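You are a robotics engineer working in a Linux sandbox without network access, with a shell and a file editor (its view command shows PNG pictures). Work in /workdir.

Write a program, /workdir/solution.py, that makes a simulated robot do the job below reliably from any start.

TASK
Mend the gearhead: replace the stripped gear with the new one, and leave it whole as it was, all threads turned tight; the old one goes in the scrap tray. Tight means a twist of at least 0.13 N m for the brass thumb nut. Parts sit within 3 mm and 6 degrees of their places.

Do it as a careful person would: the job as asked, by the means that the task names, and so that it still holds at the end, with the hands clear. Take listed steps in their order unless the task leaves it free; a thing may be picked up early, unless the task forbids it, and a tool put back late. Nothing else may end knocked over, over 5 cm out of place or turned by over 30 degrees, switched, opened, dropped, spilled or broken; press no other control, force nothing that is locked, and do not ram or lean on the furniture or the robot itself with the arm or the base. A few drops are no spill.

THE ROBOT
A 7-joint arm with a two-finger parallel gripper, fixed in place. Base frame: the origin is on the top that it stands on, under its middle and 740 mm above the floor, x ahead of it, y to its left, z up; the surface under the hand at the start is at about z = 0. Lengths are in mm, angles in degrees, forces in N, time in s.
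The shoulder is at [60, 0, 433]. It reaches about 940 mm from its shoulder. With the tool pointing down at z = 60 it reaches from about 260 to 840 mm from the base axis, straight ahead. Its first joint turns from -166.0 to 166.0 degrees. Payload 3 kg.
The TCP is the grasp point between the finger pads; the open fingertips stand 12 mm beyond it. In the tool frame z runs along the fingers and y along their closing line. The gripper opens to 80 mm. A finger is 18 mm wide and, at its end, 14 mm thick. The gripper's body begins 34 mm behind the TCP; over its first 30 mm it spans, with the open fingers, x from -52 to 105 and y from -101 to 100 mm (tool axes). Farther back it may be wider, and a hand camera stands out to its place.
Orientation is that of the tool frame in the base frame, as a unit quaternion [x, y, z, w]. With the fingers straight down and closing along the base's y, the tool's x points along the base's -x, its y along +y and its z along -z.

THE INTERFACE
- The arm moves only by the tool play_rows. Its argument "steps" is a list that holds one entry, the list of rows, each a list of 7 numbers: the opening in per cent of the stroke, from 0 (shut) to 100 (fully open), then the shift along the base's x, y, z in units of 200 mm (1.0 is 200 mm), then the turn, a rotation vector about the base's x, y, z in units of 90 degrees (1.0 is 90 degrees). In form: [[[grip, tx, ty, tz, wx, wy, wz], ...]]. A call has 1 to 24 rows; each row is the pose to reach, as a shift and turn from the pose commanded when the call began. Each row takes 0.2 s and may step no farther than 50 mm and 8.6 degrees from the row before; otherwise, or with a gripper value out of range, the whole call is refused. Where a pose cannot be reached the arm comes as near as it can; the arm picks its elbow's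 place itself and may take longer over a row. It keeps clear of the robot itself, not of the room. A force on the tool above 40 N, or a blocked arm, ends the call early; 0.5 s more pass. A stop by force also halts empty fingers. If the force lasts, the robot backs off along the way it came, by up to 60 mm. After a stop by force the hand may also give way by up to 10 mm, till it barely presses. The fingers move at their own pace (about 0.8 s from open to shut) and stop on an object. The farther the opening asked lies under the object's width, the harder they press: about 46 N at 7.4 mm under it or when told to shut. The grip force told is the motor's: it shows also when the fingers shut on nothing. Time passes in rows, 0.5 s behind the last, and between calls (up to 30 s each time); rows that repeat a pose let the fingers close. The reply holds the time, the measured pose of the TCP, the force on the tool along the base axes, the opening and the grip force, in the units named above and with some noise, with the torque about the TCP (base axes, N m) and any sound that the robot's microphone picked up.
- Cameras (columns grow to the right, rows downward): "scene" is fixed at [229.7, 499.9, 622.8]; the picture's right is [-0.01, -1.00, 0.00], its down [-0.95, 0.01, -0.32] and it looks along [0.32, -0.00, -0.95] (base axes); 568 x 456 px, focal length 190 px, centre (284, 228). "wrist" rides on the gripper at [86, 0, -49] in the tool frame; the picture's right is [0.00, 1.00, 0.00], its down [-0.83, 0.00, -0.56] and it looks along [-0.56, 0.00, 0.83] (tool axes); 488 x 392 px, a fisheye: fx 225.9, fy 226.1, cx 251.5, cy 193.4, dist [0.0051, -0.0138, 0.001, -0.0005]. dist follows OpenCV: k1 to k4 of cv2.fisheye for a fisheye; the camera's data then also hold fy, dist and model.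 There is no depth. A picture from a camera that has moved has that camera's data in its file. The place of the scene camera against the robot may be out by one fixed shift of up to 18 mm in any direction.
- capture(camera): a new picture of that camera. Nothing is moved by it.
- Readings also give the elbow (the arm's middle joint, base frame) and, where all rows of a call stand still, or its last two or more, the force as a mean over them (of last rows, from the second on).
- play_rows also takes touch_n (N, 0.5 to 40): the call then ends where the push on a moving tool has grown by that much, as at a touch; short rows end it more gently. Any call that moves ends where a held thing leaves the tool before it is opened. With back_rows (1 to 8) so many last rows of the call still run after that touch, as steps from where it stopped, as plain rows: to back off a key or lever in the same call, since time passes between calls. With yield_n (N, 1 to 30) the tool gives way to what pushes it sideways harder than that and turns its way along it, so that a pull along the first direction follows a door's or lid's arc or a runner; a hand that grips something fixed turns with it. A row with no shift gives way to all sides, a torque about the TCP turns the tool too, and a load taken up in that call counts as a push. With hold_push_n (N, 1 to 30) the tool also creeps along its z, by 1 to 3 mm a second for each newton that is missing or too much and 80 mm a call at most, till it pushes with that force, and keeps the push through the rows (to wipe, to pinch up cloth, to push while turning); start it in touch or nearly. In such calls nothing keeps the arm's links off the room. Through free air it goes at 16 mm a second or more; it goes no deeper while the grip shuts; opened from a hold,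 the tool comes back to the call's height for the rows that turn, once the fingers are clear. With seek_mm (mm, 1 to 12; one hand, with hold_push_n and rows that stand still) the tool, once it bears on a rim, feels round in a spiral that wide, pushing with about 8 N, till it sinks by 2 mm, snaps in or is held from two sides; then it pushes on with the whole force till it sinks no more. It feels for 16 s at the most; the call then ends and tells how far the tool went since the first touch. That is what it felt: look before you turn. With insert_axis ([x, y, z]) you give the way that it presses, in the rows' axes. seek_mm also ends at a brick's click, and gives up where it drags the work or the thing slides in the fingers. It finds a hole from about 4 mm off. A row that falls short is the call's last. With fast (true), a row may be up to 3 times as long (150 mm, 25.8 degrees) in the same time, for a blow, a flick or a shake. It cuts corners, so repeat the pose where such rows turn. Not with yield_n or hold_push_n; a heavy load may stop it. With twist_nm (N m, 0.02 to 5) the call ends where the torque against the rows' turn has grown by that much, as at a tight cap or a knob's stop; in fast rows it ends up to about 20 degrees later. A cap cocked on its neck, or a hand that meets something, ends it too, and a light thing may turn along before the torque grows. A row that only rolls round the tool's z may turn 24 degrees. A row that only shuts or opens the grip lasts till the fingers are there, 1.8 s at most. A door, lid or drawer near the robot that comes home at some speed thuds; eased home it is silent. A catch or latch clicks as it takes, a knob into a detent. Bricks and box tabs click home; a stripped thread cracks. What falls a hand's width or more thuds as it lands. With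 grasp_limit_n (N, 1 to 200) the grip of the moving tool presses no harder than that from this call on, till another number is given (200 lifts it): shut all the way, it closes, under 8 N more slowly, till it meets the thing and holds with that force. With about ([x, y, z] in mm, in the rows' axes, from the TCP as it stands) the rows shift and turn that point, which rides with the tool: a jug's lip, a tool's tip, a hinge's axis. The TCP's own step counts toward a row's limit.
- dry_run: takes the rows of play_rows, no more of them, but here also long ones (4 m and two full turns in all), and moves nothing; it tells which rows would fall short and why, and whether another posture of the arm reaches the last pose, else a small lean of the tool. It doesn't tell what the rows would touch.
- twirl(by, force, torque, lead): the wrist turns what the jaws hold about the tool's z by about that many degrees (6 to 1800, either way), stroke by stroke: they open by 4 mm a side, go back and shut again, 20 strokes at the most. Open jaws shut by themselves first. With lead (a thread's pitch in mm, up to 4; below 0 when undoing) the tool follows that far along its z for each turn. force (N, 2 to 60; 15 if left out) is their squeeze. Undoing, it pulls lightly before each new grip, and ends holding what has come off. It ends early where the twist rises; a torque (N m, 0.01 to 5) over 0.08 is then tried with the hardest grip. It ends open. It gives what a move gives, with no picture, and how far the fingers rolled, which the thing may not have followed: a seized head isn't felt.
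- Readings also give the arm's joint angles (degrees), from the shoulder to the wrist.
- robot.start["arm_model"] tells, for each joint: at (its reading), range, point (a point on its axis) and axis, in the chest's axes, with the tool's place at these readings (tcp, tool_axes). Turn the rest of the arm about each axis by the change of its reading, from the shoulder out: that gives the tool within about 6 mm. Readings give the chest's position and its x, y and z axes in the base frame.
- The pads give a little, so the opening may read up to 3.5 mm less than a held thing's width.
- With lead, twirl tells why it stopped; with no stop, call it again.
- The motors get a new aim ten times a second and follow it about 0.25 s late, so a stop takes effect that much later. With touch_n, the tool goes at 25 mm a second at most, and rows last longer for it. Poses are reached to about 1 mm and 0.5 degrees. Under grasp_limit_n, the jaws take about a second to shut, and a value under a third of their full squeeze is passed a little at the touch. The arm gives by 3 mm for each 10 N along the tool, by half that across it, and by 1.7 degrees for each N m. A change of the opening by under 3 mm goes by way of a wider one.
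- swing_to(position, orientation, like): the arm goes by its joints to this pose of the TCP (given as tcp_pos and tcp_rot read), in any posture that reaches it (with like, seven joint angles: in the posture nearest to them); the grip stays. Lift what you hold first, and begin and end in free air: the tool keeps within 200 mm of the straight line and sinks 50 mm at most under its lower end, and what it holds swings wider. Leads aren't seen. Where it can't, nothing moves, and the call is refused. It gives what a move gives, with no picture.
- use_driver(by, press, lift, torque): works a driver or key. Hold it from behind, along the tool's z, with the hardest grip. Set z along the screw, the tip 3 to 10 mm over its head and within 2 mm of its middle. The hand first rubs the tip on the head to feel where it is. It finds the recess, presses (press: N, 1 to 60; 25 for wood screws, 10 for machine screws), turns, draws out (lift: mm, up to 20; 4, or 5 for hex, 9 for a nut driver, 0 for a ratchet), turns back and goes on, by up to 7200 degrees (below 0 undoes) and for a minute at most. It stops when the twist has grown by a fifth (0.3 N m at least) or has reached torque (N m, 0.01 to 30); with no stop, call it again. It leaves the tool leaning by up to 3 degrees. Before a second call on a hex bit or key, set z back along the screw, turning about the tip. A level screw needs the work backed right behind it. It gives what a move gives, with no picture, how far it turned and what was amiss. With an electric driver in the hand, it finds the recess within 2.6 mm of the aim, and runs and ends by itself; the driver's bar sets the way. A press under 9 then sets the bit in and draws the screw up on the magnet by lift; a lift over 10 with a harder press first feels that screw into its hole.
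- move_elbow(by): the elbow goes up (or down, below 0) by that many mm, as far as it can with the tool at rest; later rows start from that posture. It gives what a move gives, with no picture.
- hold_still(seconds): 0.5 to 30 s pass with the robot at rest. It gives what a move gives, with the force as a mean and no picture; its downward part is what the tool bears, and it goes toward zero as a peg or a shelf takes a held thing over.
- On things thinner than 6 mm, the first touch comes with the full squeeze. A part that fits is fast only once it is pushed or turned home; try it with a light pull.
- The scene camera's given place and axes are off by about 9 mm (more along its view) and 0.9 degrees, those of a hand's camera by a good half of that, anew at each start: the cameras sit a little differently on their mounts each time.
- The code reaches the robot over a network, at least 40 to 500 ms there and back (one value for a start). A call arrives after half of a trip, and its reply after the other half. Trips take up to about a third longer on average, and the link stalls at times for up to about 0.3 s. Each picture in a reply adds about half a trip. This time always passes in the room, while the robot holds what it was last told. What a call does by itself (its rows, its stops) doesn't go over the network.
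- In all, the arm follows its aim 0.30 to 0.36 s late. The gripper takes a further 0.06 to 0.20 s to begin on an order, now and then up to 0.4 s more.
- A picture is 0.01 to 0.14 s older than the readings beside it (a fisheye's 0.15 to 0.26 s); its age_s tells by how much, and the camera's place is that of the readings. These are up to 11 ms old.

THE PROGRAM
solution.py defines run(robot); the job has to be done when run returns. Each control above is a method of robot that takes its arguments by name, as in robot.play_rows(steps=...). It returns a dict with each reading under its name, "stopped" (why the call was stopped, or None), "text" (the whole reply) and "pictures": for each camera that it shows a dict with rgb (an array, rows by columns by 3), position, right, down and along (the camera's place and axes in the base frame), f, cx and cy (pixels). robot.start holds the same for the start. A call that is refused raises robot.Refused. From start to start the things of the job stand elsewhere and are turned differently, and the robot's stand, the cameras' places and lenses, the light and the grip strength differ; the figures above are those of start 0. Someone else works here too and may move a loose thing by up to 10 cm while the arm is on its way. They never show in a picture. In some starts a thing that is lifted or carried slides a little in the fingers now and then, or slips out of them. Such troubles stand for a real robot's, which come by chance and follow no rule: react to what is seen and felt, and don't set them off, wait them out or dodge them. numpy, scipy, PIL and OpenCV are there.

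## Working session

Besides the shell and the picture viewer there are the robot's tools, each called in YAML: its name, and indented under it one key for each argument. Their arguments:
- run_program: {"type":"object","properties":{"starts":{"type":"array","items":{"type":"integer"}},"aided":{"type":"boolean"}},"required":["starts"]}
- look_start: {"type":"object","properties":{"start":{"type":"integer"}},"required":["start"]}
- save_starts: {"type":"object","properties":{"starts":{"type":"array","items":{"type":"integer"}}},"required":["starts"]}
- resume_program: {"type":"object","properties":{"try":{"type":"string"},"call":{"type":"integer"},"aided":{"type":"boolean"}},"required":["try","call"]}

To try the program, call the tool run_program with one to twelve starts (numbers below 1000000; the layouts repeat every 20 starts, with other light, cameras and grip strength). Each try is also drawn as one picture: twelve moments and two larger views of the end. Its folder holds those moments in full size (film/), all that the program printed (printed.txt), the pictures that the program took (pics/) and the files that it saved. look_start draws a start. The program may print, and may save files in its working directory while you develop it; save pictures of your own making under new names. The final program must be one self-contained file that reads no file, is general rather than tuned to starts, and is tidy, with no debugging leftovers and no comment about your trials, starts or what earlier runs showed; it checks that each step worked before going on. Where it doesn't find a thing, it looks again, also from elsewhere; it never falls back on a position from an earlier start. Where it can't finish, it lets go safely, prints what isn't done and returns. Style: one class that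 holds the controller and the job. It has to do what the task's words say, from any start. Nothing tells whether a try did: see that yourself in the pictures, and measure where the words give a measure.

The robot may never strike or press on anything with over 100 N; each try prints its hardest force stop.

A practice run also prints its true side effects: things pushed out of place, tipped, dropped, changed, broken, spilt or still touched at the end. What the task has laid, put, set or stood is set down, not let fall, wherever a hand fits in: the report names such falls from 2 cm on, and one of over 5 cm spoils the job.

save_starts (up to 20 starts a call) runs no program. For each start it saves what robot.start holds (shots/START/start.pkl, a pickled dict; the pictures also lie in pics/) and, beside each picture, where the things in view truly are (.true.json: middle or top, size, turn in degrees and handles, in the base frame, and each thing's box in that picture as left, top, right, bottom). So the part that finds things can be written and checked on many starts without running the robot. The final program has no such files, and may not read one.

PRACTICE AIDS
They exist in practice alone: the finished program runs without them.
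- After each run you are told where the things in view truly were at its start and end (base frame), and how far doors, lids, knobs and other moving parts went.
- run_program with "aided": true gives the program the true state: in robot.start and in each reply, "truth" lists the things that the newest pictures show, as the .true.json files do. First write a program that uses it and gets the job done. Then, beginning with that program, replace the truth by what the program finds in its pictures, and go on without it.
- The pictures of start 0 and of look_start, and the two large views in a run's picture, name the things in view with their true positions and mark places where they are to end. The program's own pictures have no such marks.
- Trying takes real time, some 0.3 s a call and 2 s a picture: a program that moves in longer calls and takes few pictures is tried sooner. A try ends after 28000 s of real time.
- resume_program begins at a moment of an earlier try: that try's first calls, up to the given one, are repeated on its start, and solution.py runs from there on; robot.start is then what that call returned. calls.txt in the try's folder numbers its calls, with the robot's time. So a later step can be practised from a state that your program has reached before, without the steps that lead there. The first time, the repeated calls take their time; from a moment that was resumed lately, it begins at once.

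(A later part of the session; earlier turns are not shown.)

```bash
cd /workdir && sed -n 1,520p src/p4_job.py
```

```text
# ---------------------------------------------------------------- the controller and the job

class Mender:
    """Moves the arm, keeps track of the things and does the job. A step that fails raises RuntimeError."""

    def __init__(self, robot):
        self.robot = robot
        self.read(robot.start)
        self.opening = self.width
        self.arm, self.chest = robot.start["arm_model"], robot.start["chest position"]
        self.shoulder = np.add(self.chest, self.arm["point"][1])
        self.troubles = (RuntimeError, ValueError, IndexError, cv2.error, robot.Refused)
        self.mount, self.tint = np.zeros(6), None
        self.first_pictures = list(robot.start["pictures"].values())
        self.head, self.fixed, self.table, self.taken = None, list(ARM_BASE), None, []
        self.things = [dict(thing, pose=None, sure=False)
                       for thing in (COVER, TRAY, LEAFLET, OLD_GEAR, NEW_GEAR, *NUTS)]
        self.cover, self.tray, self.leaflet, self.old_gear, self.new_gear, *self.nuts = self.things
        self.held = self.hold = self.hold_seen = self.least_width = None
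        self.chosen, self.failed, self.slips = None, [], 0

    # ------------------------------------------------------------ moving

    def read(self, reply):
        self.tool = frame(reply["tcp_pos"], Rotation.from_quat(reply["tcp_rot"]).as_rotvec(degrees=True))
        self.width, self.joints = reply["width"], reply["joint angles"]
        self.force = np.array(reply.get("mean force", reply["ft_force"]))
        self.twist = reply["torque"][2]

    def rows(self, start, poses, openings):
        return [[float(np.clip(opening / 0.8, 0, 100)), *((pose[:3, 3] - start[:3, 3]) / 200).tolist(),
                 *(turn_of(pose @ inv(start)) / 90).tolist()] for pose, opening in zip(poses, openings)]

    def call(self, rows, **options):
        """Plays one call's rows. Gives the reason if it was stopped."""
        reply = self.robot.play_rows(steps=[rows], **options)
        self.read(reply)
        if self.held and self.width < self.least_width:
            part, self.held, self.chosen = self.held, None, None
            self.slips += 1
            over_gearhead = norm(below(self.tool) - below(self.head)) < 170
            part["pose"] = raised(self.home(part), part["mouth"]) if over_gearhead else level(*below(self.tool))
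            raise RuntimeError(f"the {part['name']} has left the fingers")
        return reply["stopped"]

    def play(self, poses, **options):
        """Takes the tool through these poses. Gives the reason if it was stopped."""
        start = self.tool
        while poses:
            count = 1
            while count < min(len(poses), 24) and norm(turn_of(poses[count] @ inv(start))) < 170:
                count += 1
            batch, poses = poses[:count], poses[count:]
            stopped = self.call(self.rows(start, batch, [self.opening] * count), **options)
            if stopped:
                return stopped
            start = batch[-1]
            astray = norm(self.tool[:3, 3] - start[:3, 3]) > 15 or norm(turn_of(self.tool @ inv(start))) > 8
            if astray and "hold_push_n" not in options:
                raise RuntimeError("the arm fell short of a pose")
        return None

    def move(self, goal, step=45.0):
        """A straight move through free air."""
        if stopped := self.play(steps_between(self.tool, goal, step) + [goal]):
            raise RuntimeError(stopped)

    def settle(self, goal, within=1.0):
        """Takes out what is left between the tool's measured pose and a goal close by."""
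        if norm(self.tool[:3, 3] - goal[:3, 3]) > within or norm(turn_of(goal @ inv(self.tool))) > within:
            self.move(goal)

    def come_down(self, goal):
        """Reaches a pose from above in stages; each corrects the last while the joints' play stays on one side."""
        for height in (14, 6, 0):
            if self.tool[2, 3] > goal[2, 3] + height + 3 or not height:
                self.move(raised(goal, height), 20)

    def creep(self, goal, touch, step=4.0):
        """A slow straight move that ends at a touch. Tells whether it did."""
        return bool(self.play(steps_between(self.tool, goal, step), touch_n=touch))

    def set_fingers(self, opening, **options):
        self.opening = opening
        self.call(self.rows(self.tool, [self.tool] * 3, [opening] * 3), **options)

    def wrist_of(self, tool):
        """About where the wrist's middle is, seen from the shoulder."""
        along = tool[:3, 2]
        behind = tool[:3, 3] - WRIST_BACK * along - self.shoulder
        forearm = np.r_[behind[:2] / norm(behind[:2]), -0.6]
        outward = forearm - (forearm @ along) * along
        return behind - WRIST_OFFSET * outward / norm(outward)

    def roll_of(self, tool):
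        """About what the last joint reads with the tool at this pose."""
        return wrap(heading(self.wrist_of(tool)) + 180 - yaw_and_lean(tool)[0] + 45) - 45

    def at_roll(self, position, roll):
        return pointing_down(position, heading(position - self.shoulder) + 180 - roll)

    def obstacles(self, but=None):
        return self.fixed + [solid for thing in self.things if thing["pose"] is not None and thing is not but
                             and thing is not self.held for solid in placed(thing["pose"], thing["solids"])]

    def room(self, tool, obstacles, opening=None):
        """The clearance of the wrist, the hand and what it holds with the tool at this pose.

        The table's height is known best, so the clearance above it counts fivefold.
        """
        wrist = self.shoulder + self.wrist_of(tool)
        housing = wrist + np.outer(WRIST_SPAN, np.cross(tool[:3, 3] - wrist, tool[:3, 2]) / WRIST_OFFSET)
        points = np.vstack([HAND_BODY, finger_points(opening or max(self.opening, self.width))])
        if self.held:
            points = np.vstack([points, apply(self.hold, self.held["points"])])
        points = apply(tool, points)
        return min(clearance(points, obstacles), clearance(housing, obstacles) - WRIST_RADIUS,
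                   5 * (points[:len(HAND_BODY), 2].min() - 2))

    def can_reach(self, tool, spare=25):
        """Whether the arm's length and the ranges of its last joints allow a pose, with some roll to spare."""
        wrist = self.wrist_of(tool)
        span, out = norm(wrist), norm(wrist[:2])
        if not WRIST_REACH[0] < span < WRIST_REACH[1]:
            return False
        sag = np.degrees(np.arccos((span ** 2 + FOREARM ** 2 - UPPER_ARM ** 2) / (2 * span * FOREARM)))
        bend = heading((out, wrist[2])) - sag + heading((tool[:2, 2] @ wrist[:2] / out, -tool[2, 2]))
        return bend > WRIST_BEND and WRIST_ROLL[0] + spare < self.roll_of(tool) < WRIST_ROLL[1] - spare

    def within_reach(self, pose):
        """The pose, shifted toward or away from the arm's base as far as the arm's reach calls for."""
        wrist = self.wrist_of(pose)
        low, high = np.sqrt((np.add(WRIST_REACH, (25, -12)) ** 2 - wrist[2] ** 2).clip(min=190 ** 2))
        out = norm(wrist[:2])
        return shifted(pose, np.r_[wrist[:2] / out * (np.clip(out, low, high) - out), 0])

    def climb_from(self, pose, height):
        """The poses from this one up to a height."""
        rise = height - pose[2, 3]
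        return [pose] + [self.within_reach(each) for each in steps_between(pose, raised(pose, rise), 30) if rise > 0]

    def route(self, goal, height):
        """Up to a height, round the arm's base, and down to the goal: the poses of these three legs."""
        def polar(pose):
            offset, (yaw, swing) = pose[:3, 3] - self.shoulder, yaw_and_lean(pose)
            return np.r_[heading(offset), norm(offset[:2]), pose[2, 3], yaw, swing]

        up, down = self.climb_from(self.tool, height), self.climb_from(goal, height)[::-1]
        first, change = polar(up[-1]), polar(down[0]) - polar(up[-1])
        turn = change[0] + self.roll_of(up[-1]) - self.roll_of(down[0])
        change[3] = turn + wrap(change[3] - turn)
        length = norm([np.radians(change[0]) * (first[1] + max(change[1], 0)), *change[1:3]])
        count = int(max(length / 42, (abs(change[3]) + norm(change[4:])) / 7.9)) + 1
        across = []
        for share in np.arange(1, count) / count:
            azimuth, radius, z, yaw, *swing = first + share * change
            position = np.r_[self.shoulder[:2] + radius * level(yaw=azimuth)[:2, 0], z]
            across.append(self.within_reach(frame(position, swing) @ pointing_down((0, 0, 0), yaw)))
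        return up, [up[-1], *across, down[0]], down

    def follow(self, way):
        poses = [pose for start, end in zip(way, way[1:]) for pose in steps_between(start, end)]
        if stopped := self.play(poses + way[-1:] * 2):
            raise RuntimeError(stopped)

    def way_to(self, goal, target=None):
        """The lowest route that keeps clear of all things but the target."""
        obstacles, others = self.obstacles(), self.obstacles(but=target)
        here, there = self.room(self.tool, obstacles), self.room(goal, others)
        short = norm((goal - self.tool)[:3, 3]) < 100
        for height in (0, 90, 150, 200, 240, 280, 330, 380):
            up, across, down = self.route(goal, height)
            margin = np.clip(min(here, there) - 1, 6, 20) if short and not height else 20
            if height > SAFE_Z:
                margin = min(self.room(up[-1], obstacles) - 2, margin)
            closely = [pose for start, end in zip(across, across[1:]) for pose in steps_between(start, end, 15)]
            if (all(self.room(pose, obstacles) > margin for pose in closely)
                    and all(self.room(pose, obstacles) > min(here, 8) - 3 for pose in up)
                    and all(self.room(pose, others) > np.clip(there, 3, 8) - 3 for pose in down)):
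                return up + across[1:], down[1:]
        raise RuntimeError("there is no clear way for the hand")

    def travel(self, goal, opening=None, target=None):
        self.untwist()
        if abs(self.joints[2]) > 2.5 * TWISTED or abs(self.joints[4]) > 85:
            self.straighten()
        self.opening = self.opening if opening is None else opening
        over, down = self.way_to(goal, target)
        if len(down) > 2 and len(over) > 3:
            self.follow(over)
            self.untwist()
            over = [self.tool]
        self.follow(over + down)

    def tool_at(self, joints):
        """Where the arm's model has the tool at these readings of the joints."""
        pose = frame(self.chest)
        for reading, at, point, axis in zip(joints, self.arm["at"], self.arm["point"], self.arm["axis"]):
            pose = pose @ frame(point, np.multiply(axis, reading - at)) @ frame(np.negative(point))
        return pose @ frame(self.arm["tcp"], turn_of(np.transpose(self.arm["tool_axes"])))

    def swing(self, goal, like):
        """Goes to a pose by the joints, in the posture nearest to the given one. Tells whether it could."""
        try:
            self.read(self.robot.swing_to(position=goal[:3, 3].tolist(), like=list(like),
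                                          orientation=Rotation.from_matrix(goal[:3, :3]).as_quat().tolist()))
        except self.robot.Refused:
            LOG("swing refused", self.joints)
            return False
        return True

    def straighten(self):
        """Swings a flipped wrist or a badly twisted upper arm back into the usual posture, high above the table."""
        obstacles, azimuth = self.obstacles(), heading(self.tool[:3, 3] - self.shoulder)
        roll, ways = np.clip(self.roll_of(self.tool), -150, 60), []
        for aside, upper_arm, elbow in lattice((0, -25, 25), (0, -15, -30), (120, 135)).tolist():
            arm = [azimuth + aside, upper_arm, 0, elbow]
            postures = [self.joints, arm + self.joints[4:], arm + [0, 180 - upper_arm - elbow, roll]]
            rooms = [self.room(self.tool_at(joints), obstacles)
                     for start, end in zip(postures, postures[1:]) for joints in np.linspace(start, end, 12)[1:]]
            ways.append((min(*rooms, 60), postures[1:]))
        room, postures = ranked(ways)[0]
        LOG("straighten", self.joints, room, postures)
        for like in postures if room > 10 else ():
            self.swing(self.tool_at(like), like)

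    def untwist(self):
        """The upper arm twists as the hand moves about; this turns it back in steps, with the tool in its place."""
        def misfit(others):
            error = back @ self.tool_at(np.insert(others, 2, twist))
            return np.r_[error[:3, 3], 5 * turn_of(error)]

        goal = self.tool
        for _ in range(6):
            if abs(self.joints[2]) < TWISTED:
                return
            back, twist = inv(self.tool_at(self.joints)), self.joints[2] - np.sign(self.joints[2]) * TWISTED
            solution = least_squares(misfit, np.delete(self.joints, 2))
            like = np.insert(solution.x, 2, twist)
            sway = norm((back @ self.tool_at((like + self.joints) / 2))[:3, 3])
            before = self.joints[2]
            if solution.cost > 1 or sway + 5 > self.room(self.tool, self.obstacles()):
                LOG("untwist skipped", self.joints[2], solution.cost, sway)
                return
            if not self.swing(goal, like) or abs(self.joints[2] - before) < 2:
                return

    def best_pose(self, poses, costs, but=None, openings=None, least=12.0):
        """Of the poses that the hand can take and come down to, the cheapest.

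        Tight ones cost more, and so do those that are like one at which a step has failed.
        """
        obstacles, best, best_cost = self.obstacles(but), None, np.inf
        for index in np.argsort(costs):
            pose, cost, opening = poses[index], costs[index], np.broadcast_to(openings, len(poses))[index]
            if cost >= best_cost:
                break
            if not self.can_reach(pose, 0):
                continue
            room = self.room(pose, obstacles, opening)
            cost += 400 * (not self.can_reach(pose))
            cost += 150 * sum(norm((pose - other)[:3, 3]) < 25 and norm(turn_of(pose @ inv(other))) < 25
                              for other in self.failed)
            if room > least and cost + 6 * max(30 - room, 0) < best_cost:
                way_out = self.climb_from(pose @ level(z=-HOVER), SAFE_Z)
                room = min([room] + [self.room(each, obstacles, opening) for each in way_out])
                cost += 6 * max(30 - room, 0)
                if room > least and cost < best_cost:
                    best, best_cost = pose, cost
        self.chosen = best
        return best

    def effort(self, pose):
        """The cost of a pose for the arm: a long roll, or the last joint or the elbow near the end of its range."""
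        roll = self.roll_of(pose)
        return (abs(roll - self.roll_of(self.tool)) / 4 + max(abs(roll + 45) - 110, 0)
                + 5 * max(WRIST_REACH[0] + 30 - norm(self.wrist_of(pose)), 0))

    # ------------------------------------------------------------ seeing

    def look(self, around=None):
        picture = self.robot.capture(camera="wrist")["pictures"]["wrist"]
        around = below(self.tool) if around is None else around * (1, 1, 0)
        view = make_view(picture, self.mount, self.tint, around, 250)
        view.update(fingers=placed(self.tool, finger_solids(self.width)), blockers=self.blockers())
        return view

    def blockers(self):
        """The large things that may hide others."""
        solids = [PLINTH]
        if self.head is not None:
            top = box(-68, 68, -38, 38, 90, 139) if self.in_place(self.cover) else drum(7, 90, SHAFT_TOP_Z, SHAFT_X)
            solids += placed(self.head, [box(-76, 76, -46, 46, 60, GEAR_SEAT_Z), top])
        if self.leaflet["pose"] is not None:
            solids += placed(self.leaflet["pose"], [self.leaflet["solids"][0] - (0, 0, 0, 5)])
        return solids

    def look_at(self, point, height, others=()):
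        """A picture of a point from some way above it, and not from where the other views were taken."""
        poses, costs, blockers = [], [], self.blockers()
        out = (point - self.shoulder)[:2]
        off_the_base = level(*point, heading(out)) @ lean(np.clip((370 - norm(out)) / 5, 0, 30))
        for yaw in range(0, 360, 20):
            for ahead in (-55, -10, 35, 90):
                for extra in (0, 50, 110, 180):
                    pose = off_the_base @ pointing_down((0, 0, height + extra), yaw) @ level(x=ahead)
                    eye = apply(pose, CAMERA_AT)
                    if all(norm(eye - view["given"][:3, 3]) > 70 for view in others):
                        poses.append(pose)
                        costs.append(self.effort(pose) + extra / 2 + abs(ahead - (20 if others else -55)) / 4
                                     + 500 * hidden(point + ring(22, 12, 8), eye, blockers).mean())
        pose = self.best_pose(poses, costs, least=20)
        if pose is None:
            return None
        self.travel(pose)
        return self.look(point)

    def find_gearhead(self):
        def guesses(views, centre, reach):
            found = [match for view in views for match in
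                     search([view], CLOSED_GEARHEAD["marks"], centre, reach, 4, range(0, 360, 8), 3)]
            return [pose for score, pose in ranked(found)
                    if score > 0.2 and 300 < norm((pose[:3, 3] - self.shoulder)[:2]) < 700][:2]

        def leads():
            views, self.first_pictures = [make_view(picture, np.zeros(6)) for picture in self.first_pictures], []
            yield from guesses(views, self.shoulder * (1, 1, 0), 700)
            for azimuth in sorted(range(-100, 101, 40), key=lambda each: abs(each - heading(self.tool[:3, 3]))):
                position = np.r_[self.shoulder[:2] + 430 * level(yaw=azimuth)[:2, 0], 400]
                self.travel(self.at_roll(position, 0))
                yield from guesses([self.look()], below(self.tool), 400)

        if not any(self.survey(guess) for guess in leads()):
            raise RuntimeError("the gearhead is not to be seen")

    def survey(self, guess):
        """Looks at the gearhead from all round: that gives its pose, the camera's mount and what stands about."""
        def view_from(roll, ahead, aside, z):
            self.travel(self.at_roll(np.r_[guess[:2, 3], z], roll) @ level(ahead, aside))
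            views.append(self.look(below(guess)))

        views, self.tint, self.mount[:] = [], None, 0
        view_from(50, 30, 0, SAFE_Z)
        score, guess = search(views, CLOSED_GEARHEAD["marks"], below(guess), 120, 3, range(0, 360, 5))[0]
        if score < 0.25:
            return False
        self.tint = views[0]["tint"]
        view_from(-55, 30, 70, SAFE_Z)
        view_from(-160, 30, -70, SAFE_Z)
        share, pose = self.calibrate(views, guess)
        LOG("calibrate", share, self.mount)
        if share < 0.7:
            return False
        self.head, self.cover["pose"] = raised(pose, -RIM_Z), pose
        self.fixed = ARM_BASE + placed(self.head, STAND + [GANTRY])
        self.find_leaflet(views)
        for roll, aside in ((-160, 40), (-55, -40), (50, 0)):
            view_from(roll, 0, aside, 230)
        self.cover["pose"] = fit(views, self.cover, pose, (0, 1, 5), (5, 3, 2, 2), calibrate=True)[1]
        self.head = raised(self.cover["pose"], -RIM_Z)
        self.find_leaflet(views)
        for part in (self.old_gear, *self.nuts):
            part["pose"] = self.home(part)
        for part in (self.cover, *self.nuts):
            part["sure"] = True
        for thing, yaws in ((self.tray, range(0, 180, 6)), (self.new_gear, [0])):
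            score, pose = search(views, thing["marks"], below(self.head), 520, 4, yaws)[0]
            thing["pose"] = pose if score > 0.4 else None
        grid = grid_round(below(self.head), 450, 5)
        bare = (layer(views, "bare", grid)[0] > 0.45).astype(np.uint8)
        room = 5 * cv2.distanceTransform(np.pad(bare, 1), cv2.DIST_L2, 5)[1:-1:3, 1:-1:3]
        self.table = grid[::3, ::3][room > 10], room[room > 10]
        return True

    def calibrate(self, views, guess):
        """Fits the cover's pose and the camera's mount together. Gives the share of edges that fit, and the pose."""
        marks = CLOSED_GEARHEAD["marks"]
        guess = search(views, marks, below(guess), 30, 3, range(0, 360, 3))[0][1]
        yaws = heading(guess[:, 0]) + np.arange(-6, 7, 2)
        rough = [raised(search([view], marks, below(guess), 24, 2, yaws)[0][1], RIM_Z) for view in views]
        fine = [fit([view], self.cover, pose, (0, 1, 2, 5), (6, 4, 2))[1] for view, pose in zip(views, rough)]
        results = []
        for seen_at, reaches in ((fine, (3, 4, 3, 2)), (rough, (6, 5, 3, 2)), (None, (8, 5, 3, 2))):
            self.mount[:] = 0
            share, pose = fit(views, self.cover, raised(guess, RIM_Z), (0, 1, 5), reaches, True, seen_at)
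            results.append((share, pose, self.mount.copy()))
        share, pose, self.mount[:] = ranked(results)[0]
        return share, pose

    def find_leaflet(self, views):
        """The leaflet is the one tall thing near the gearhead."""
        def block_views():
            for view in views:
                view["blockers"] = self.blockers()

        self.leaflet["pose"] = None
        block_views()
        score, pose = search(views, self.leaflet["marks"], below(self.head), 450, 7, range(0, 360, 4))[0]
        if score > 0.15:
            self.leaflet["pose"] = fit(views, self.leaflet, pose, (0, 1, 5), (6, 4, 2))[1]
        block_views()

    def home(self, part):
        return self.head @ part["home"]

    def on_gearhead(self, part):
        return part["pose"] is not None and part is not self.held and part["pose"][2, 3] > 75

    def in_place(self, part):
        """Whether a part is on its pin or stud, or the cover on the case."""
        if not self.on_gearhead(part):
            return False
        off = inv(self.home(part)) @ part["pose"]
        return norm(off[:2, 3]) < 4 and off[2, 3] < (15 if "drums" in part else 1) and tilt_of(off) < 12

    def seated(self, part):
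        return self.in_place(part) and part["pose"][2, 3] < part["home"][2, 3] + 0.5

    def floor_at(self, point):
        """The height of what a small part would lie on at this place, but for the gearhead."""
        floors = ((self.tray["pose"], (72, 62), TRAY_FLOOR), (self.head, (101, 61), 10.0),
                  (None if self.on_gearhead(self.cover) else self.cover["pose"], (70, 40), 35.0))
        return max([z for pose, half, z in floors
                    if pose is not None and (np.abs(apply(inv(pose), point)[:2]) < half).all()], default=0.0)

    def matches(self, view, thing, centre, reach, most):
        """Where a thing shows on the table or on the gearhead, but for the places of things of its hue."""
        yaws = [0] if "drums" in thing else range(0, 360, 6)
        step = min(thing["size"], 30) / 9
        found = search([view], thing["marks"], centre * (1, 1, 0), reach, max(step, reach / 160), yaws, most + 3)
        found = [match for match in found if norm(self.table[0] - below(match[1]), axis=1).min() < thing["size"] + 70]
        for z in thing["floors"][1:] if norm(centre * (1, 1, 0) - below(self.head)) < reach + 60 else ():
            above = search([view], thing["marks"], below(self.head) + (0, 0, z), 80, step, yaws, 4)
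            found += [match for match in above if (np.abs((inv(self.head) @ match[1])[:2, 3]) < (78, 48)).all()]
        if thing.get("hue") == "brass":
            others = [part["pose"] for part in (self.old_gear, *self.nuts) if part is not thing]
            others += [self.cover["pose"] @ COVER["handle"], self.head @ level(MOTOR_X, 0, GEAR_SEAT_Z)]
            found = [match for match in found if all(norm((match[1] - other)[:3, 3]) > 16 for other in others)]
        return [pose for score, pose in ranked(found)[:most] if score > 0.3]

    def leads_to(self, thing):
        """Places where a loose thing may be: where it was last, then wherever it shows from farther away."""
        centre, views, leads = below(self.head), [], []
        if thing["pose"] is not None:
            centre = below(thing["pose"])
            yield thing["pose"][:3, 3] if self.on_gearhead(thing) else centre
        for point in (centre, centre, below(self.head), *apply(self.head, ring(230, 0, 6))):
            if view := self.look_at(point, SAFE_Z, views[-2:]):
                views.append(view)
                for pose in self.matches(view, thing, point, 400, 3):
                    if sum(norm(pose[:3, 3] - lead) < 40 for lead in leads) < 2:
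                        leads.append(pose[:3, 3])
                        yield leads[-1]

    def locate(self, thing):
        """Finds a part and measures its pose from two sides, unless that is known already."""
        if thing["sure"]:
            return
        results = []
        for point in self.leads_to(thing):
            first = self.look_at(point, thing["size"] + 100)
            guesses = self.matches(first, thing, point, 130, 2) if first else []
            if first and norm(point - self.home(thing)[:3, 3]) < 15:
                guesses.insert(0, self.home(thing))
            for guess in guesses:
                if second := self.look_at(guess[:3, 3], thing["size"] + 75, [first]):
                    results.append(self.measure([first, second], thing, guess))
                    LOG("locate", thing["name"], results[-1][0], results[-1][1][:3, 3], tilt_of(results[-1][1]))
                    at_home = norm((results[-1][1] - self.home(thing))[:3, 3]) < 3
                    if results[-1][0] > (0.38 if at_home and "drums" in thing else 0.5):
                        thing.update(pose=results[-1][1], sure=True)
                        return
        if not results or ranked(results)[0][0] < 0.45:
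            raise RuntimeError(f"the {thing['name']} is not to be seen")
        thing.update(pose=ranked(results)[0][1], sure=True)

    def measure(self, views, part, guess):
        """Gives how well a part near this pose fits two views, and its pose; just its seat's if it is seated."""
        home, high = self.home(part), guess[2, 3] > 75
        if part is self.cover:
            starts = [guess, home] if high else [guess]
            score, pose = ranked(fit(views, part, start, range(6), (8, 5, 3, 2)) for start in starts)[0]
            if score < 0.75:
                score, pose = ranked([(score, pose), fit_askew(views, part, guess)])[0]
            if high and abs(pose[2, 3] - RIM_Z) < 2 and tilt_of(pose) < 2.2:
                return fit(views, part, level(*pose[:2, 3], RIM_Z, heading(pose[:, 0])), (0, 1, 5), (3, 2, 2))
            return score, pose
        score, pose = measure_resting(views, part, guess[:3, 3], guess[2, 3] if high else self.floor_at(guess[:3, 3]))
        results = [(score - 0.09 * (high and part["size"] > 20), pose)]
        if norm((guess - home)[:3, 3]) < 20:
            score, pose = ranked(track(views, part, raised(home, up), (0, 1, 2)) for up in (0, 8))[0]
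            LOG("  at home", score, (inv(home) @ pose)[:3, 3])
            if pose[2, 3] < home[2, 3] + 3:
                pose = track(views, part, raised(pose, (home - pose)[2, 3]))[1]
            results.append((score + 0.04, pose))
        if ranked(results)[0][0] < 0.7:
            score, pose = measure_leaning(views, part, middle_of(part, ranked(results)[0][1]))
            results.append((score - 0.05, pose))
        LOG("  results", [(round(float(a), 2), round(tilt_of(b))) for a, b in results])
        score, pose = ranked(results)[0]
        if part is self.old_gear and tilt_of(pose) > 90:
            return score, upside_down(part, pose)
        return score, right_way_round(views, part, pose) if part is self.new_gear else pose

    def sighting(self, part, view):
        """Checks that a part is still where it was measured, and corrects its place."""
        if "drums" in part:
            score, pose = track([view], part, part["pose"])
        else:
            score, pose = fit([view], part, part["pose"], (0, 1, 5), (3, 2, 2))
        LOG("sighting", part["name"], score, pose[:3, 3], pose[:3, 3] - part["pose"][:3, 3])
        if score < (0.22 if "drums" in part else 0.35) or norm((pose - part["pose"])[:3, 3]) > 5:
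            raise RuntimeError(f"the {part['name']} is not where it was")
        part["pose"] = pose

    def free_spots(self, part):
        """Places on bare table with room for a part and the hand, the handiest first."""
        spots, room = self.table
```

```bash
cd /workdir && sed -n 520,1003p src/p4_job.py
```

```text
        spots, room = self.table
        others = [(below(thing["pose"]), thing["size"]) for thing in self.things
                  if thing["pose"] is not None and thing is not part and "size" in thing]
        if part is not self.cover and self.on_gearhead(self.cover):
            others += [(spot, self.cover["size"] + 25) for spot in self.free_spots(self.cover)[:1]]
        for centre, size in others + self.taken:
            room = np.minimum(room, norm(spots - centre, axis=1) - size)
        out, away = norm((spots - self.shoulder)[:, :2], axis=1), norm(spots - below(self.head), axis=1)
        cost = away + 4 * (410 - out).clip(min=0) + 3 * (out - 620).clip(min=0)
        cost += 8 * (0.7 * part["size"] + 52 - room).clip(min=0)
        if self.leaflet["pose"] is not None:
            cost += 2 * (apply(inv(self.leaflet["pose"]), spots)[:, 1] + 300).clip(min=0)
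        order = np.argsort(cost)
        return spots[order][room[order] > part["size"] + 5]

    # ------------------------------------------------------------ taking and putting

    def grip(self, part, grasp, width, give=PAD_GIVE):
        """Comes up to a part along the fingers, looks once more, and closes on it."""
        self.travel(grasp @ level(z=-HOVER), width + 14, part)
        before = part["pose"]
        if part is self.cover or not self.in_place(part):
            self.sighting(part, self.look())
        grasp = part["pose"] @ inv(before) @ grasp
        self.settle(grasp @ level(z=-HOVER))
        self.close_in(grasp, part)
        self.take(part, width, give)

    def close_in(self, grasp, part):
        if self.creep(grasp @ level(z=-6), 8) or self.creep(grasp, 8):
            raise RuntimeError(f"the fingers met something on their way to the {part['name']}")
        self.settle(grasp)

    def take(self, part, width, give=PAD_GIVE):
        """Shuts the fingers on a part; they may end so much under the width that it should have."""
        part["sure"] = False
        self.set_fingers(0, grasp_limit_n=part["squeeze"])
        if not width - give < self.width < width + 3:
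            self.set_fingers(width + 14)
            raise RuntimeError(f"the fingers did not close on the {part['name']}")
        self.held, self.least_width, self.hold = part, width - give - 1.5, inv(self.tool) @ part["pose"]
        self.hold[1, 3] -= apply(self.hold, part.get("middle", part["handle"][:3, 3]))[1]
        self.hold_seen = self.hold_in_picture(self.look())

    def hold_in_picture(self, view):
        """The held part's pose in the tool's frame, as it looks in this view."""
        part, pose = self.held, self.tool @ self.hold
        if "drums" not in part:
            return inv(self.tool) @ fit([view], part, pose, range(6), (8, 5, 3, 2, 2))[1]

        def moved(values):
            return frame((values[0], 0, values[1]), (0, values[2], 0)) @ self.hold

        def merit(values):
            return likeness(patches, part, self.tool @ moved(values)) - 0.004 * values[0] ** 2 - 1e-4 * values[2] ** 2

        patches = [patch(view, part, middle_of(part, pose), 10)]
        return moved(ranked(climb(merit, start, (1, 1, 3), 3) for start in ((0, 0, 0), (0, 5, 0)))[0][1])

    def check_hold(self):
        """Looks whether the held part has slid in the fingers. The cover's new pose shows well enough to go by."""
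        seen = self.hold_in_picture(self.look())
        slide = seen @ inv(self.hold_seen)
        LOG("slide", self.held["name"], slide[:3, 3], turn_of(slide))
        if self.held is self.cover:
            self.hold = seen
        elif abs(slide[0, 3]) > 3.5 or norm(turn_of(slide)) > 13:
            raise RuntimeError(f"the {self.held['name']} has slid in the fingers")

    def let_go(self):
        """Opens the fingers and draws them back."""
        part, self.held = self.held, None
        part["pose"] = self.tool @ self.hold
        self.set_fingers(self.width + 14)
        self.move(self.tool @ level(z=-HOVER), 20)

    def pick_up(self, part):
        """Takes a part along its axis from wherever it is. A round one is first stood up in the open if need be."""
        for _ in range(7):
            self.locate(part)
            if self.in_place(part) and part["name"] == "thumb nut":
                return self.unscrew(part)
            grasp = self.grasp_along_axis(part)
            if grasp is not None:
                self.grip(part, grasp, part["width"])
                return self.lift(part["mouth"] + 8, 45 if part["pose"][2, 3] > 75 else 0)
            self.stand_up(part)
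        raise RuntimeError(f"the {part['name']} would not stand up")

    def lift(self, gently, farther):
        if self.creep(raised(self.tool, gently), 15, 5):
            raise RuntimeError(f"the {self.held['name']} sticks")
        if farther:
            self.move(raised(self.tool, farther), 20)

    def grasp_along_axis(self, part):
        handle = part["pose"] @ part["handle"]
        if part is self.cover:
            grasps = [handle @ level(yaw=yaw) @ DOWN for yaw in range(0, 360, 15)]
            on_case = [self.home(part) @ inv(part["pose"]) @ grasp for grasp in grasps]
            costs = [abs(self.roll_of(grasp) + 45) + 15 * abs(yaw % 180 - 90) + 500 * (not self.can_reach(grasp))
                     for grasp, yaw in zip(on_case, range(0, 360, 15))]
            return self.best_pose(grasps, costs, part, part["width"] + 14, 1)
        if self.in_place(part):
            return pointing_down(handle[:3, 3], heading(self.head[:, 0]))
        if tilt_of(handle) > (45 if self.on_gearhead(part) else 15):
            return None
        grasps = [handle @ level(yaw=yaw) @ DOWN for yaw in range(0, 360, 10)]
        return self.best_pose(grasps, [self.effort(grasp) for grasp in grasps], part, part["width"] + 14, 2)

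    def holds_of(self, part):
        """Holds across a round part's drums or by its ends: (the point between the fingers, the width, the yaw)."""
        pose, first, widest, last = part["pose"], part["drums"][0], part["drums"][1], part["drums"][-1]
        tilt, azimuth = tilt_of(pose), heading(pose[:, 2])
        across = azimuth + np.array([0, 180]) if 15 < tilt < 165 else range(0, 360, 10)
        holds = [(np.mean(ends), 2 * radius, across) for radius, *ends in {widest, last if tilt < 90 else first}]
        if abs(tilt - 90) < 15:
            holds.append((last[2] / 2, last[2], azimuth + np.array([90, 270])))
        return [(apply(pose, (0, 0, z)), width, yaw) for z, width, yaws in holds for yaw in yaws]

    def loose_holds_of(self, part):
        """Holds from all sides, in which the part turns to suit the fingers as they close."""
        for yaw in range(0, 360, 10):
            points = apply(level(yaw=-yaw) @ part["pose"], part["points"])
            yield apply(level(yaw=yaw), (points.min(axis=0) + points.max(axis=0)) / 2), np.ptp(points[:, 1]), yaw

    def leaning_grasps(self, part, holds):
        """The deepest grasp for each hold and each lean of the hand: (the tool's pose, the width)."""
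        floor = box(-2000, 2000, -2000, 2000, -9, apply(part["pose"], part["points"])[:, 2].min() + 2)
        solids = [floor] + placed(part["pose"], part["solids"])
        for point, width, yaw in holds:
            fingers = finger_points(width + 4)
            for leaning in LEANS:
                for back in (2, 4, 6, 8, 10, 11.5):
                    grasp = pointing_down(point, yaw) @ lean(leaning) @ level(z=-back)
                    if clearance(apply(grasp, fingers), solids) > 0.5:
                        yield grasp, width
                        break

    def best_leaning_grasp(self, part, holds):
        """The grasp that lets a round part be set down most nearly upright: (pose, width, the lean to do so)."""
        def outcome(grasp):
            axis = (inv(grasp) @ part["pose"])[:3, 2]
            off = np.abs(np.degrees(np.arccos((uprights @ axis).clip(-1, 1))) - rests)
            costs = 4 * np.where(off < TIPPING, rests + off, 300).min(axis=0) + 0.3 * np.abs(LEANS)
            return costs.min(), LEANS[costs.argmin()]

        uprights, rests = np.array([(DOWN @ lean(leaning))[2, :3] for leaning in LEANS]), np.c_[list(part["rests"])]
        choices = list(self.leaning_grasps(part, holds))
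        costs = [outcome(grasp)[0] + 0.3 * tilt_of(grasp @ DOWN) + self.effort(grasp) + 20 * (width < 19)
                 for grasp, width in choices]
        best = self.best_pose([grasp for grasp, _ in choices], costs, part, [width + 14 for _, width in choices], 2)
        return next(((grasp, width, outcome(grasp)[1]) for grasp, width in choices if grasp is best), None)

    def stand_up(self, part):
        """Takes a round part with the hand leaning, and sets it down in the open, more upright if the hold allows."""
        firm = "drums" in part and self.best_leaning_grasp(part, self.holds_of(part))
        choice = firm or "drums" in part and self.best_leaning_grasp(part, self.loose_holds_of(part))
        if not choice:
            raise RuntimeError(f"the {part['name']} lies where the hand cannot take it")
        grasp, width, leaning = choice
        LOG("stand_up" if firm else "fetch", yaw_and_lean(grasp), width, leaning, self.room(grasp, self.obstacles(part), width + 14))
        self.grip(part, grasp, width, PAD_GIVE if firm else width - 15)
        if self.creep(raised(self.tool, 6) @ level(z=-HOVER), 15, 5):
            raise RuntimeError(f"the {part['name']} sticks")
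        self.park(leaning if firm else np.degrees(np.arcsin(grasp[2, 0])))

    def poses_over(self, spot, floor, leaning=0.0):
        """Tool poses, one for each of many yaws, at which the held part rests on a floor at this spot."""
        poses = []
        for yaw in range(0, 360, 15):
            tool = pointing_down((0, 0, 0), yaw) @ lean(leaning)
            points = apply(tool @ self.hold, self.held["points"])
            poses.append(shifted(tool, np.r_[spot[:2] - points[:, :2].mean(axis=0), floor - points[:, 2].min()]))
        return poses

    def handy(self, pose):
        """Whether the held part, set down at this pose, either stands or can be turned further upright."""
        place, azimuth = pose[:3, 3] * (1, 1, 0) + (0, 0, 16), heading(pose[:, 2])
        grasps = pointing_down(place, azimuth) @ lean(LEANS[0]), pointing_down(place, azimuth + 180) @ lean(LEANS[-1])
        return tilt_of(pose) < TIPPING or any(
            self.can_reach(grasp) and self.room(grasp, self.obstacles(), 60) > 20 for grasp in grasps)

    def park(self, leaning=0.0):
        """Sets the held part down on a free spot of the table."""
        part, tried = self.held, []
        for spot in self.free_spots(part):
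            if any(norm(spot - other) < 40 for other in tried) or len(tried) > 40:
                continue
            tried.append(spot)
            poses = [pose for pose in self.poses_over(spot, 0, leaning)
                     if part is self.cover or self.handy(pose @ self.hold)]
            goal = self.best_pose(poses, [self.effort(pose) for pose in poses], least=15 + abs(leaning) / 10)
            if goal is not None:
                self.travel(self.within_reach(raised(goal, 70)))
                if self.looks_free(spot, part["size"] + 10):
                    return self.set_down(goal, 0)
                self.taken.append((spot, 0))
        raise RuntimeError(f"there is no room for the {part['name']}")

    def looks_free(self, spot, size):
        view = self.look()
        view["blockers"] += placed(self.tool @ self.hold, [solid - (0, 0, 0, 7) for solid in self.held["solids"]])
        disc = np.vstack([ring(radius, 0, 24) for radius in np.arange(5, size, 6)])
        plain, shown = layer([view], "plain", spot + disc)
        LOG("park", spot, (plain[shown > 0] < 0.3).sum(), shown.sum())
        return (plain[shown > 0] < 0.3).sum() < 0.05 * max(shown.sum(), 20)

    def set_down(self, goal, floor):
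        """Lowers the held part over a goal till it touches the floor there, and lets go."""
        gap = apply(goal @ self.hold, self.held["points"])[:, 2].min() - floor
        self.move(raised(goal, 14 - gap), 30)
        self.creep(raised(self.tool, -20), 2.5, 2)
        LOG("set_down", apply(self.tool @ self.hold, self.held["points"])[:, 2].min() - floor)
        self.let_go()

    def put_back(self, seat, twists):
        """Lowers the held part onto its pin, shaft or stud, and works it down to its seat.

        twists: the turns about the tool's z that let it past what it meets on its way down.
        """
        def gap():
            return (self.tool @ self.hold)[2, 3] - seat[2, 3]

        part = self.held
        mouth = part["home"][2, 3] + part["mouth"] - seat[2, 3]
        self.travel(raised(seat, SHAFT_TOP_Z + 25 - seat[2, 3]) @ inv(self.hold))
        self.check_hold()
        if part is self.cover:
            self.come_down(raised(seat, SHAFT_TOP_Z + 5 - RIM_Z) @ inv(self.hold))
        self.come_down(raised(seat, mouth + 5) @ inv(self.hold))
        free = self.force
        for turn in 2 * twists:
            self.creep(raised(self.tool, -gap() - 3), 3, 2)
            LOG("seat", gap(), self.force - free)
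            if gap() < 1.5:
                return
            if gap() > mouth - 3.5:
                self.play([self.tool] * 3, hold_push_n=6, seek_mm=4)
                LOG("seek", gap(), self.tool[:3, 3] - (seat @ inv(self.hold))[:3, 3])
                continue
            self.play([self.tool] * 3)
            ease = 0.15 * (self.force - free) * (1, 1, 0)
            self.play(steps_between(self.tool, shifted(self.tool, ease) @ level(yaw=turn), turn=2.5), hold_push_n=4)
            LOG("twist", turn, gap(), ease)
        if gap() > min(6, mouth - 3.5):
            raise RuntimeError(f"the {part['name']} does not go home")

    def check_home(self, part):
        part["sure"] = False
        self.locate(part)
        if not self.seated(part):
            raise RuntimeError(f"the {part['name']} is not home")

    # ------------------------------------------------------------ thumb nuts

    def over_stud(self, nut, z, roll):
        return self.at_roll(np.r_[nut["pose"][:2, 3], z], roll)

    def stroke(self, way, **options):
        """Grips, turns a nut by one stroke along its thread (1: off, -1: on), lets go and turns back."""
        def row(opening, share):
            return [opening / 0.8, 0, 0, way * share * STROKE / 360 * PITCH / 200, 0, 0, way * share * STROKE / 90]

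        shares = np.arange(1, 11) / 10
        rise = row(0, 1)[3]
        back = [[*row(NUT_OPENING, 1 - share)[:3], rise, *row(0, 1 - share)[4:]] for share in (0, *shares)]
        self.opening = NUT_OPENING
        return self.call([row(NUT_SQUEEZE, share) for share in (0, *shares)] + back, **options)

    def roll_to(self, goal):
        """Turns the open hand about its own axis."""
        turn = self.roll_of(self.tool) - self.roll_of(goal)
        count = int(abs(turn) / 23) + 1
        self.call([[self.opening / 0.8, 0, 0, 0, 0, 0, turn * index / count / 90] for index in range(1, count + 1)])
        self.settle(goal)

    def reach_for(self, nut, roll):
        """Brings the open fingers down round a nut on its stud."""
        self.travel(self.over_stud(nut, NUT_GRIP_Z + HOVER, roll), NUT_OPENING + 4, nut)
        self.sighting(nut, self.look())
        self.opening = NUT_OPENING
        self.settle(self.over_stud(nut, self.tool[2, 3], roll))
        self.close_in(self.over_stud(nut, nut["pose"][2, 3] + NUT_GRIP_Z - NUT_SEAT_Z, roll), nut)

    def unscrew(self, nut):
        """Turns a nut off its stud, and ends holding it."""
        self.reach_for(nut, ROLL_OFF)
        for _ in range(18):
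            self.settle(self.over_stud(nut, nut["pose"][2, 3] + NUT_GRIP_Z - NUT_SEAT_Z, ROLL_OFF), 1.5)
            if stopped := self.stroke(1):
                raise RuntimeError(stopped)
            nut["pose"] = raised(nut["pose"], STROKE / 360 * PITCH)
            if nut["pose"][2, 3] > NUT_SEAT_Z + THREAD:
                nut["pose"][2, 3] = NUT_SEAT_Z + THREAD
                self.settle(self.over_stud(nut, nut["pose"][2, 3] + nut["handle"][2, 3], ROLL_OFF))
                self.take(nut, nut["width"])
                if not self.creep(raised(self.tool, 12), 10, 2):
                    return self.move(raised(self.tool, 20))
                self.held = None
                self.set_fingers(NUT_OPENING)
        raise RuntimeError("the thumb nut does not come off")

    def screw_on(self, nut, height):
        """Turns a nut down from this height above its seat till it is tight."""
        for count in range(18):
            z = NUT_GRIP_Z + max(height - 2.5 - count * STROKE / 360 * PITCH, 0.4)
            self.settle(self.over_stud(nut, z, ROLL_ON), 1.5)
            if self.stroke(-1, twist_nm=SNUG):
                LOG("snug", count, self.twist, self.roll_of(self.tool))
                if self.tighten(nut):
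                    return
                self.roll_to(self.over_stud(nut, z, ROLL_ON))
        raise RuntimeError("the thumb nut does not get tight")

    def tighten(self, nut):
        """Turns on in small steps with the hardest grip, feeling the twist at each. Tells whether it got tight."""
        self.set_fingers(NUT_OPENING)
        if self.roll_of(self.tool) > ROLL_OFF - 120:
            self.roll_to(self.over_stud(nut, NUT_GRIP_Z, ROLL_OFF - 120))
        self.settle(level(*nut["pose"][:2, 3], NUT_GRIP_Z) @ frame(turn=turn_of(self.tool)))
        self.set_fingers(0, grasp_limit_n=nut["squeeze"])
        twists, tight = [0.0] * 6, False
        while not tight and len(twists) < 26 and (len(twists) < 12 or np.mean(twists[-3:]) > 0.05):
            self.move(self.tool @ level(yaw=6))
            twists.append(self.twist)
            tight = np.mean(twists[-2:]) > TIGHT or np.mean(twists[-6:]) > 0.8 * TIGHT
        LOG("tighten", tight, twists[6:])
        self.set_fingers(NUT_OPENING)
        if tight:
            print(f"A thumb nut is tight at {np.mean(twists[-2:]):.2f} N m.")
        return tight

    # ------------------------------------------------------------ the steps

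    def take_off(self, part):
        """Takes a part off the gearhead and sets it down on the table."""
        self.locate(part)
        if self.on_gearhead(part):
            self.pick_up(part)
            self.park()

    def in_tray(self, part):
        self.locate(part)
        middle = middle_of(part, part["pose"])
        return self.floor_at(middle) == TRAY_FLOOR and middle[2] < 35

    def scrap(self, gear):
        """Sets the gear down in the tray. One that has fallen in is set down anew, if the hand can get at it."""
        if self.in_tray(gear) and not self.best_leaning_grasp(gear, self.holds_of(gear)):
            return
        self.pick_up(gear)
        self.lay_in_tray()
        self.find_tray()
        if not self.in_tray(gear):
            raise RuntimeError("the stripped gear does not lie in the tray")

    def lay_in_tray(self):
        for _ in range(4):
            self.find_tray()
            tray, poses, costs = self.tray["pose"], [], []
            for spot in lattice((0, -22, 22), (0, -14, 14), [0]):
                for leaning in (0, -10, 10):
                    poses += self.poses_over(apply(tray, spot), TRAY_FLOOR, leaning)
                    costs += [self.effort(pose) + 3 * norm(spot) + 12 * abs(leaning) for pose in poses[len(costs):]]
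            goal = self.best_pose(poses, costs, least=8)
            if goal is None:
                raise RuntimeError("the hand cannot get into the tray")
            self.travel(self.within_reach(raised(goal, 90)))
            seen = self.matches(self.look(), self.tray, below(tray), 140, 1)
            if any(norm((pose - tray)[:2, 3]) < 15 for pose in seen):
                return self.set_down(goal, TRAY_FLOOR)
        raise RuntimeError("the scrap tray does not stay put")

    def find_tray(self):
        for point in self.leads_to(self.tray):
            if view := self.look_at(point, 210):
                for pose in self.matches(view, self.tray, point, 140, 1):
                    LOG("tray", pose[:2, 3])
                    self.tray["pose"] = pose
                    return
        raise RuntimeError("the scrap tray is not to be seen")

    def align_hold(self):
        """A round part has no yaw of its own, so it is given the tool's."""
        turn = level(yaw=-heading((inv(DOWN) @ self.hold)[:, 0]))
        self.hold, self.hold_seen = self.hold @ turn, self.hold_seen @ turn

    def fit_gear(self, gear):
        self.pick_up(gear)
        self.align_hold()
        self.put_back(self.home(gear), (8, 8, -16, -16, 24, 16, -30, -20, 30, 20))
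        self.let_go()
        self.check_home(gear)

    def fit_cover(self, cover):
        self.pick_up(cover)
        self.put_back(self.home(cover), (1.5, -3, 4.5, -6, 3, 0, 1.5, -3, 1.5))
        self.let_go()
        self.check_home(cover)
        self.head = raised(cover["pose"], -RIM_Z)

    def fit_nut(self, nut):
        """Stands a nut on its stud and screws it down. One that is found down on the cover is just tightened."""
        self.locate(nut)
        if self.seated(nut):
            self.reach_for(nut, ROLL_ON)
            self.screw_on(nut, 0)
        else:
            self.pick_up(nut)
            self.align_hold()
            seat = self.at_roll(raised(self.home(nut), THREAD)[:3, 3], ROLL_ON) @ DOWN
            self.put_back(seat, (20, -20))
            nut["pose"], self.held = seat, None
            self.set_fingers(NUT_OPENING)
            self.screw_on(nut, THREAD)
        self.move(raised(self.tool, HOVER), 20)
        self.check_home(nut)

    def run(self):
        first, second = self.nuts
        steps = [("find the gearhead", lambda _: self.find_gearhead(), self.cover),
                 ("take off the first thumb nut", self.take_off, first),
                 ("take off the second thumb nut", self.take_off, second),
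                 ("take off the cover", self.take_off, self.cover),
                 ("put the stripped gear in the scrap tray", self.scrap, self.old_gear),
                 ("fit the new gear", self.fit_gear, self.new_gear),
                 ("put the cover back", self.fit_cover, self.cover),
                 ("tighten the first thumb nut", self.fit_nut, first),
                 ("tighten the second thumb nut", self.fit_nut, second)]
        while steps and self.attempt(*steps[0]):
            steps.pop(0)
        self.retire()
        print("Not done: " + "; ".join(step[0] for step in steps) if steps else "The gearhead is mended.")

    def attempt(self, name, step, part):
        """Does a step; after a failure it takes the hand clear, looks for the part anew and tries again.

        Tries in which the part slipped out of the fingers count for less than other failures.
        """
        self.slips = 0
        for count in range(20):
            if count - self.slips >= 6:
                break
            try:
                if count:
                    self.recover()
                LOG("STEP", name)
                step(part)
                return True
            except self.troubles as trouble:
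                print(f"Trying to {name}: {trouble}.")
                LOG("TROUBLE", trouble)
                part["sure"] = False
                self.failed += [] if self.chosen is None else [self.chosen]
                self.chosen = None
        return False

    def recover(self):
        """Takes the hand clear, and sets down what it holds."""
        if not self.held and self.width < 24:
            self.set_fingers(30)
        self.creep(raised(self.tool, 45 if self.tool[2, 3] < 260 else 1), 20, 5)
        if self.held:
            self.park()

    def retire(self):
        """Ends with the hand empty and high above the work."""
        try:
            if self.held:
                self.recover()
        except self.troubles as trouble:
            print(f"Trying to find a place for what the hand holds: {trouble}.")
        try:
            if self.held:
                self.creep(raised(self.tool, -self.tool[2, 3]), 3)
                self.let_go()
            self.follow(self.climb_from(self.tool, SAFE_Z))
        except self.troubles as trouble:
            print(f"Trying to take the hand clear: {trouble}.")


def run(robot):
    Mender(robot).run()
```

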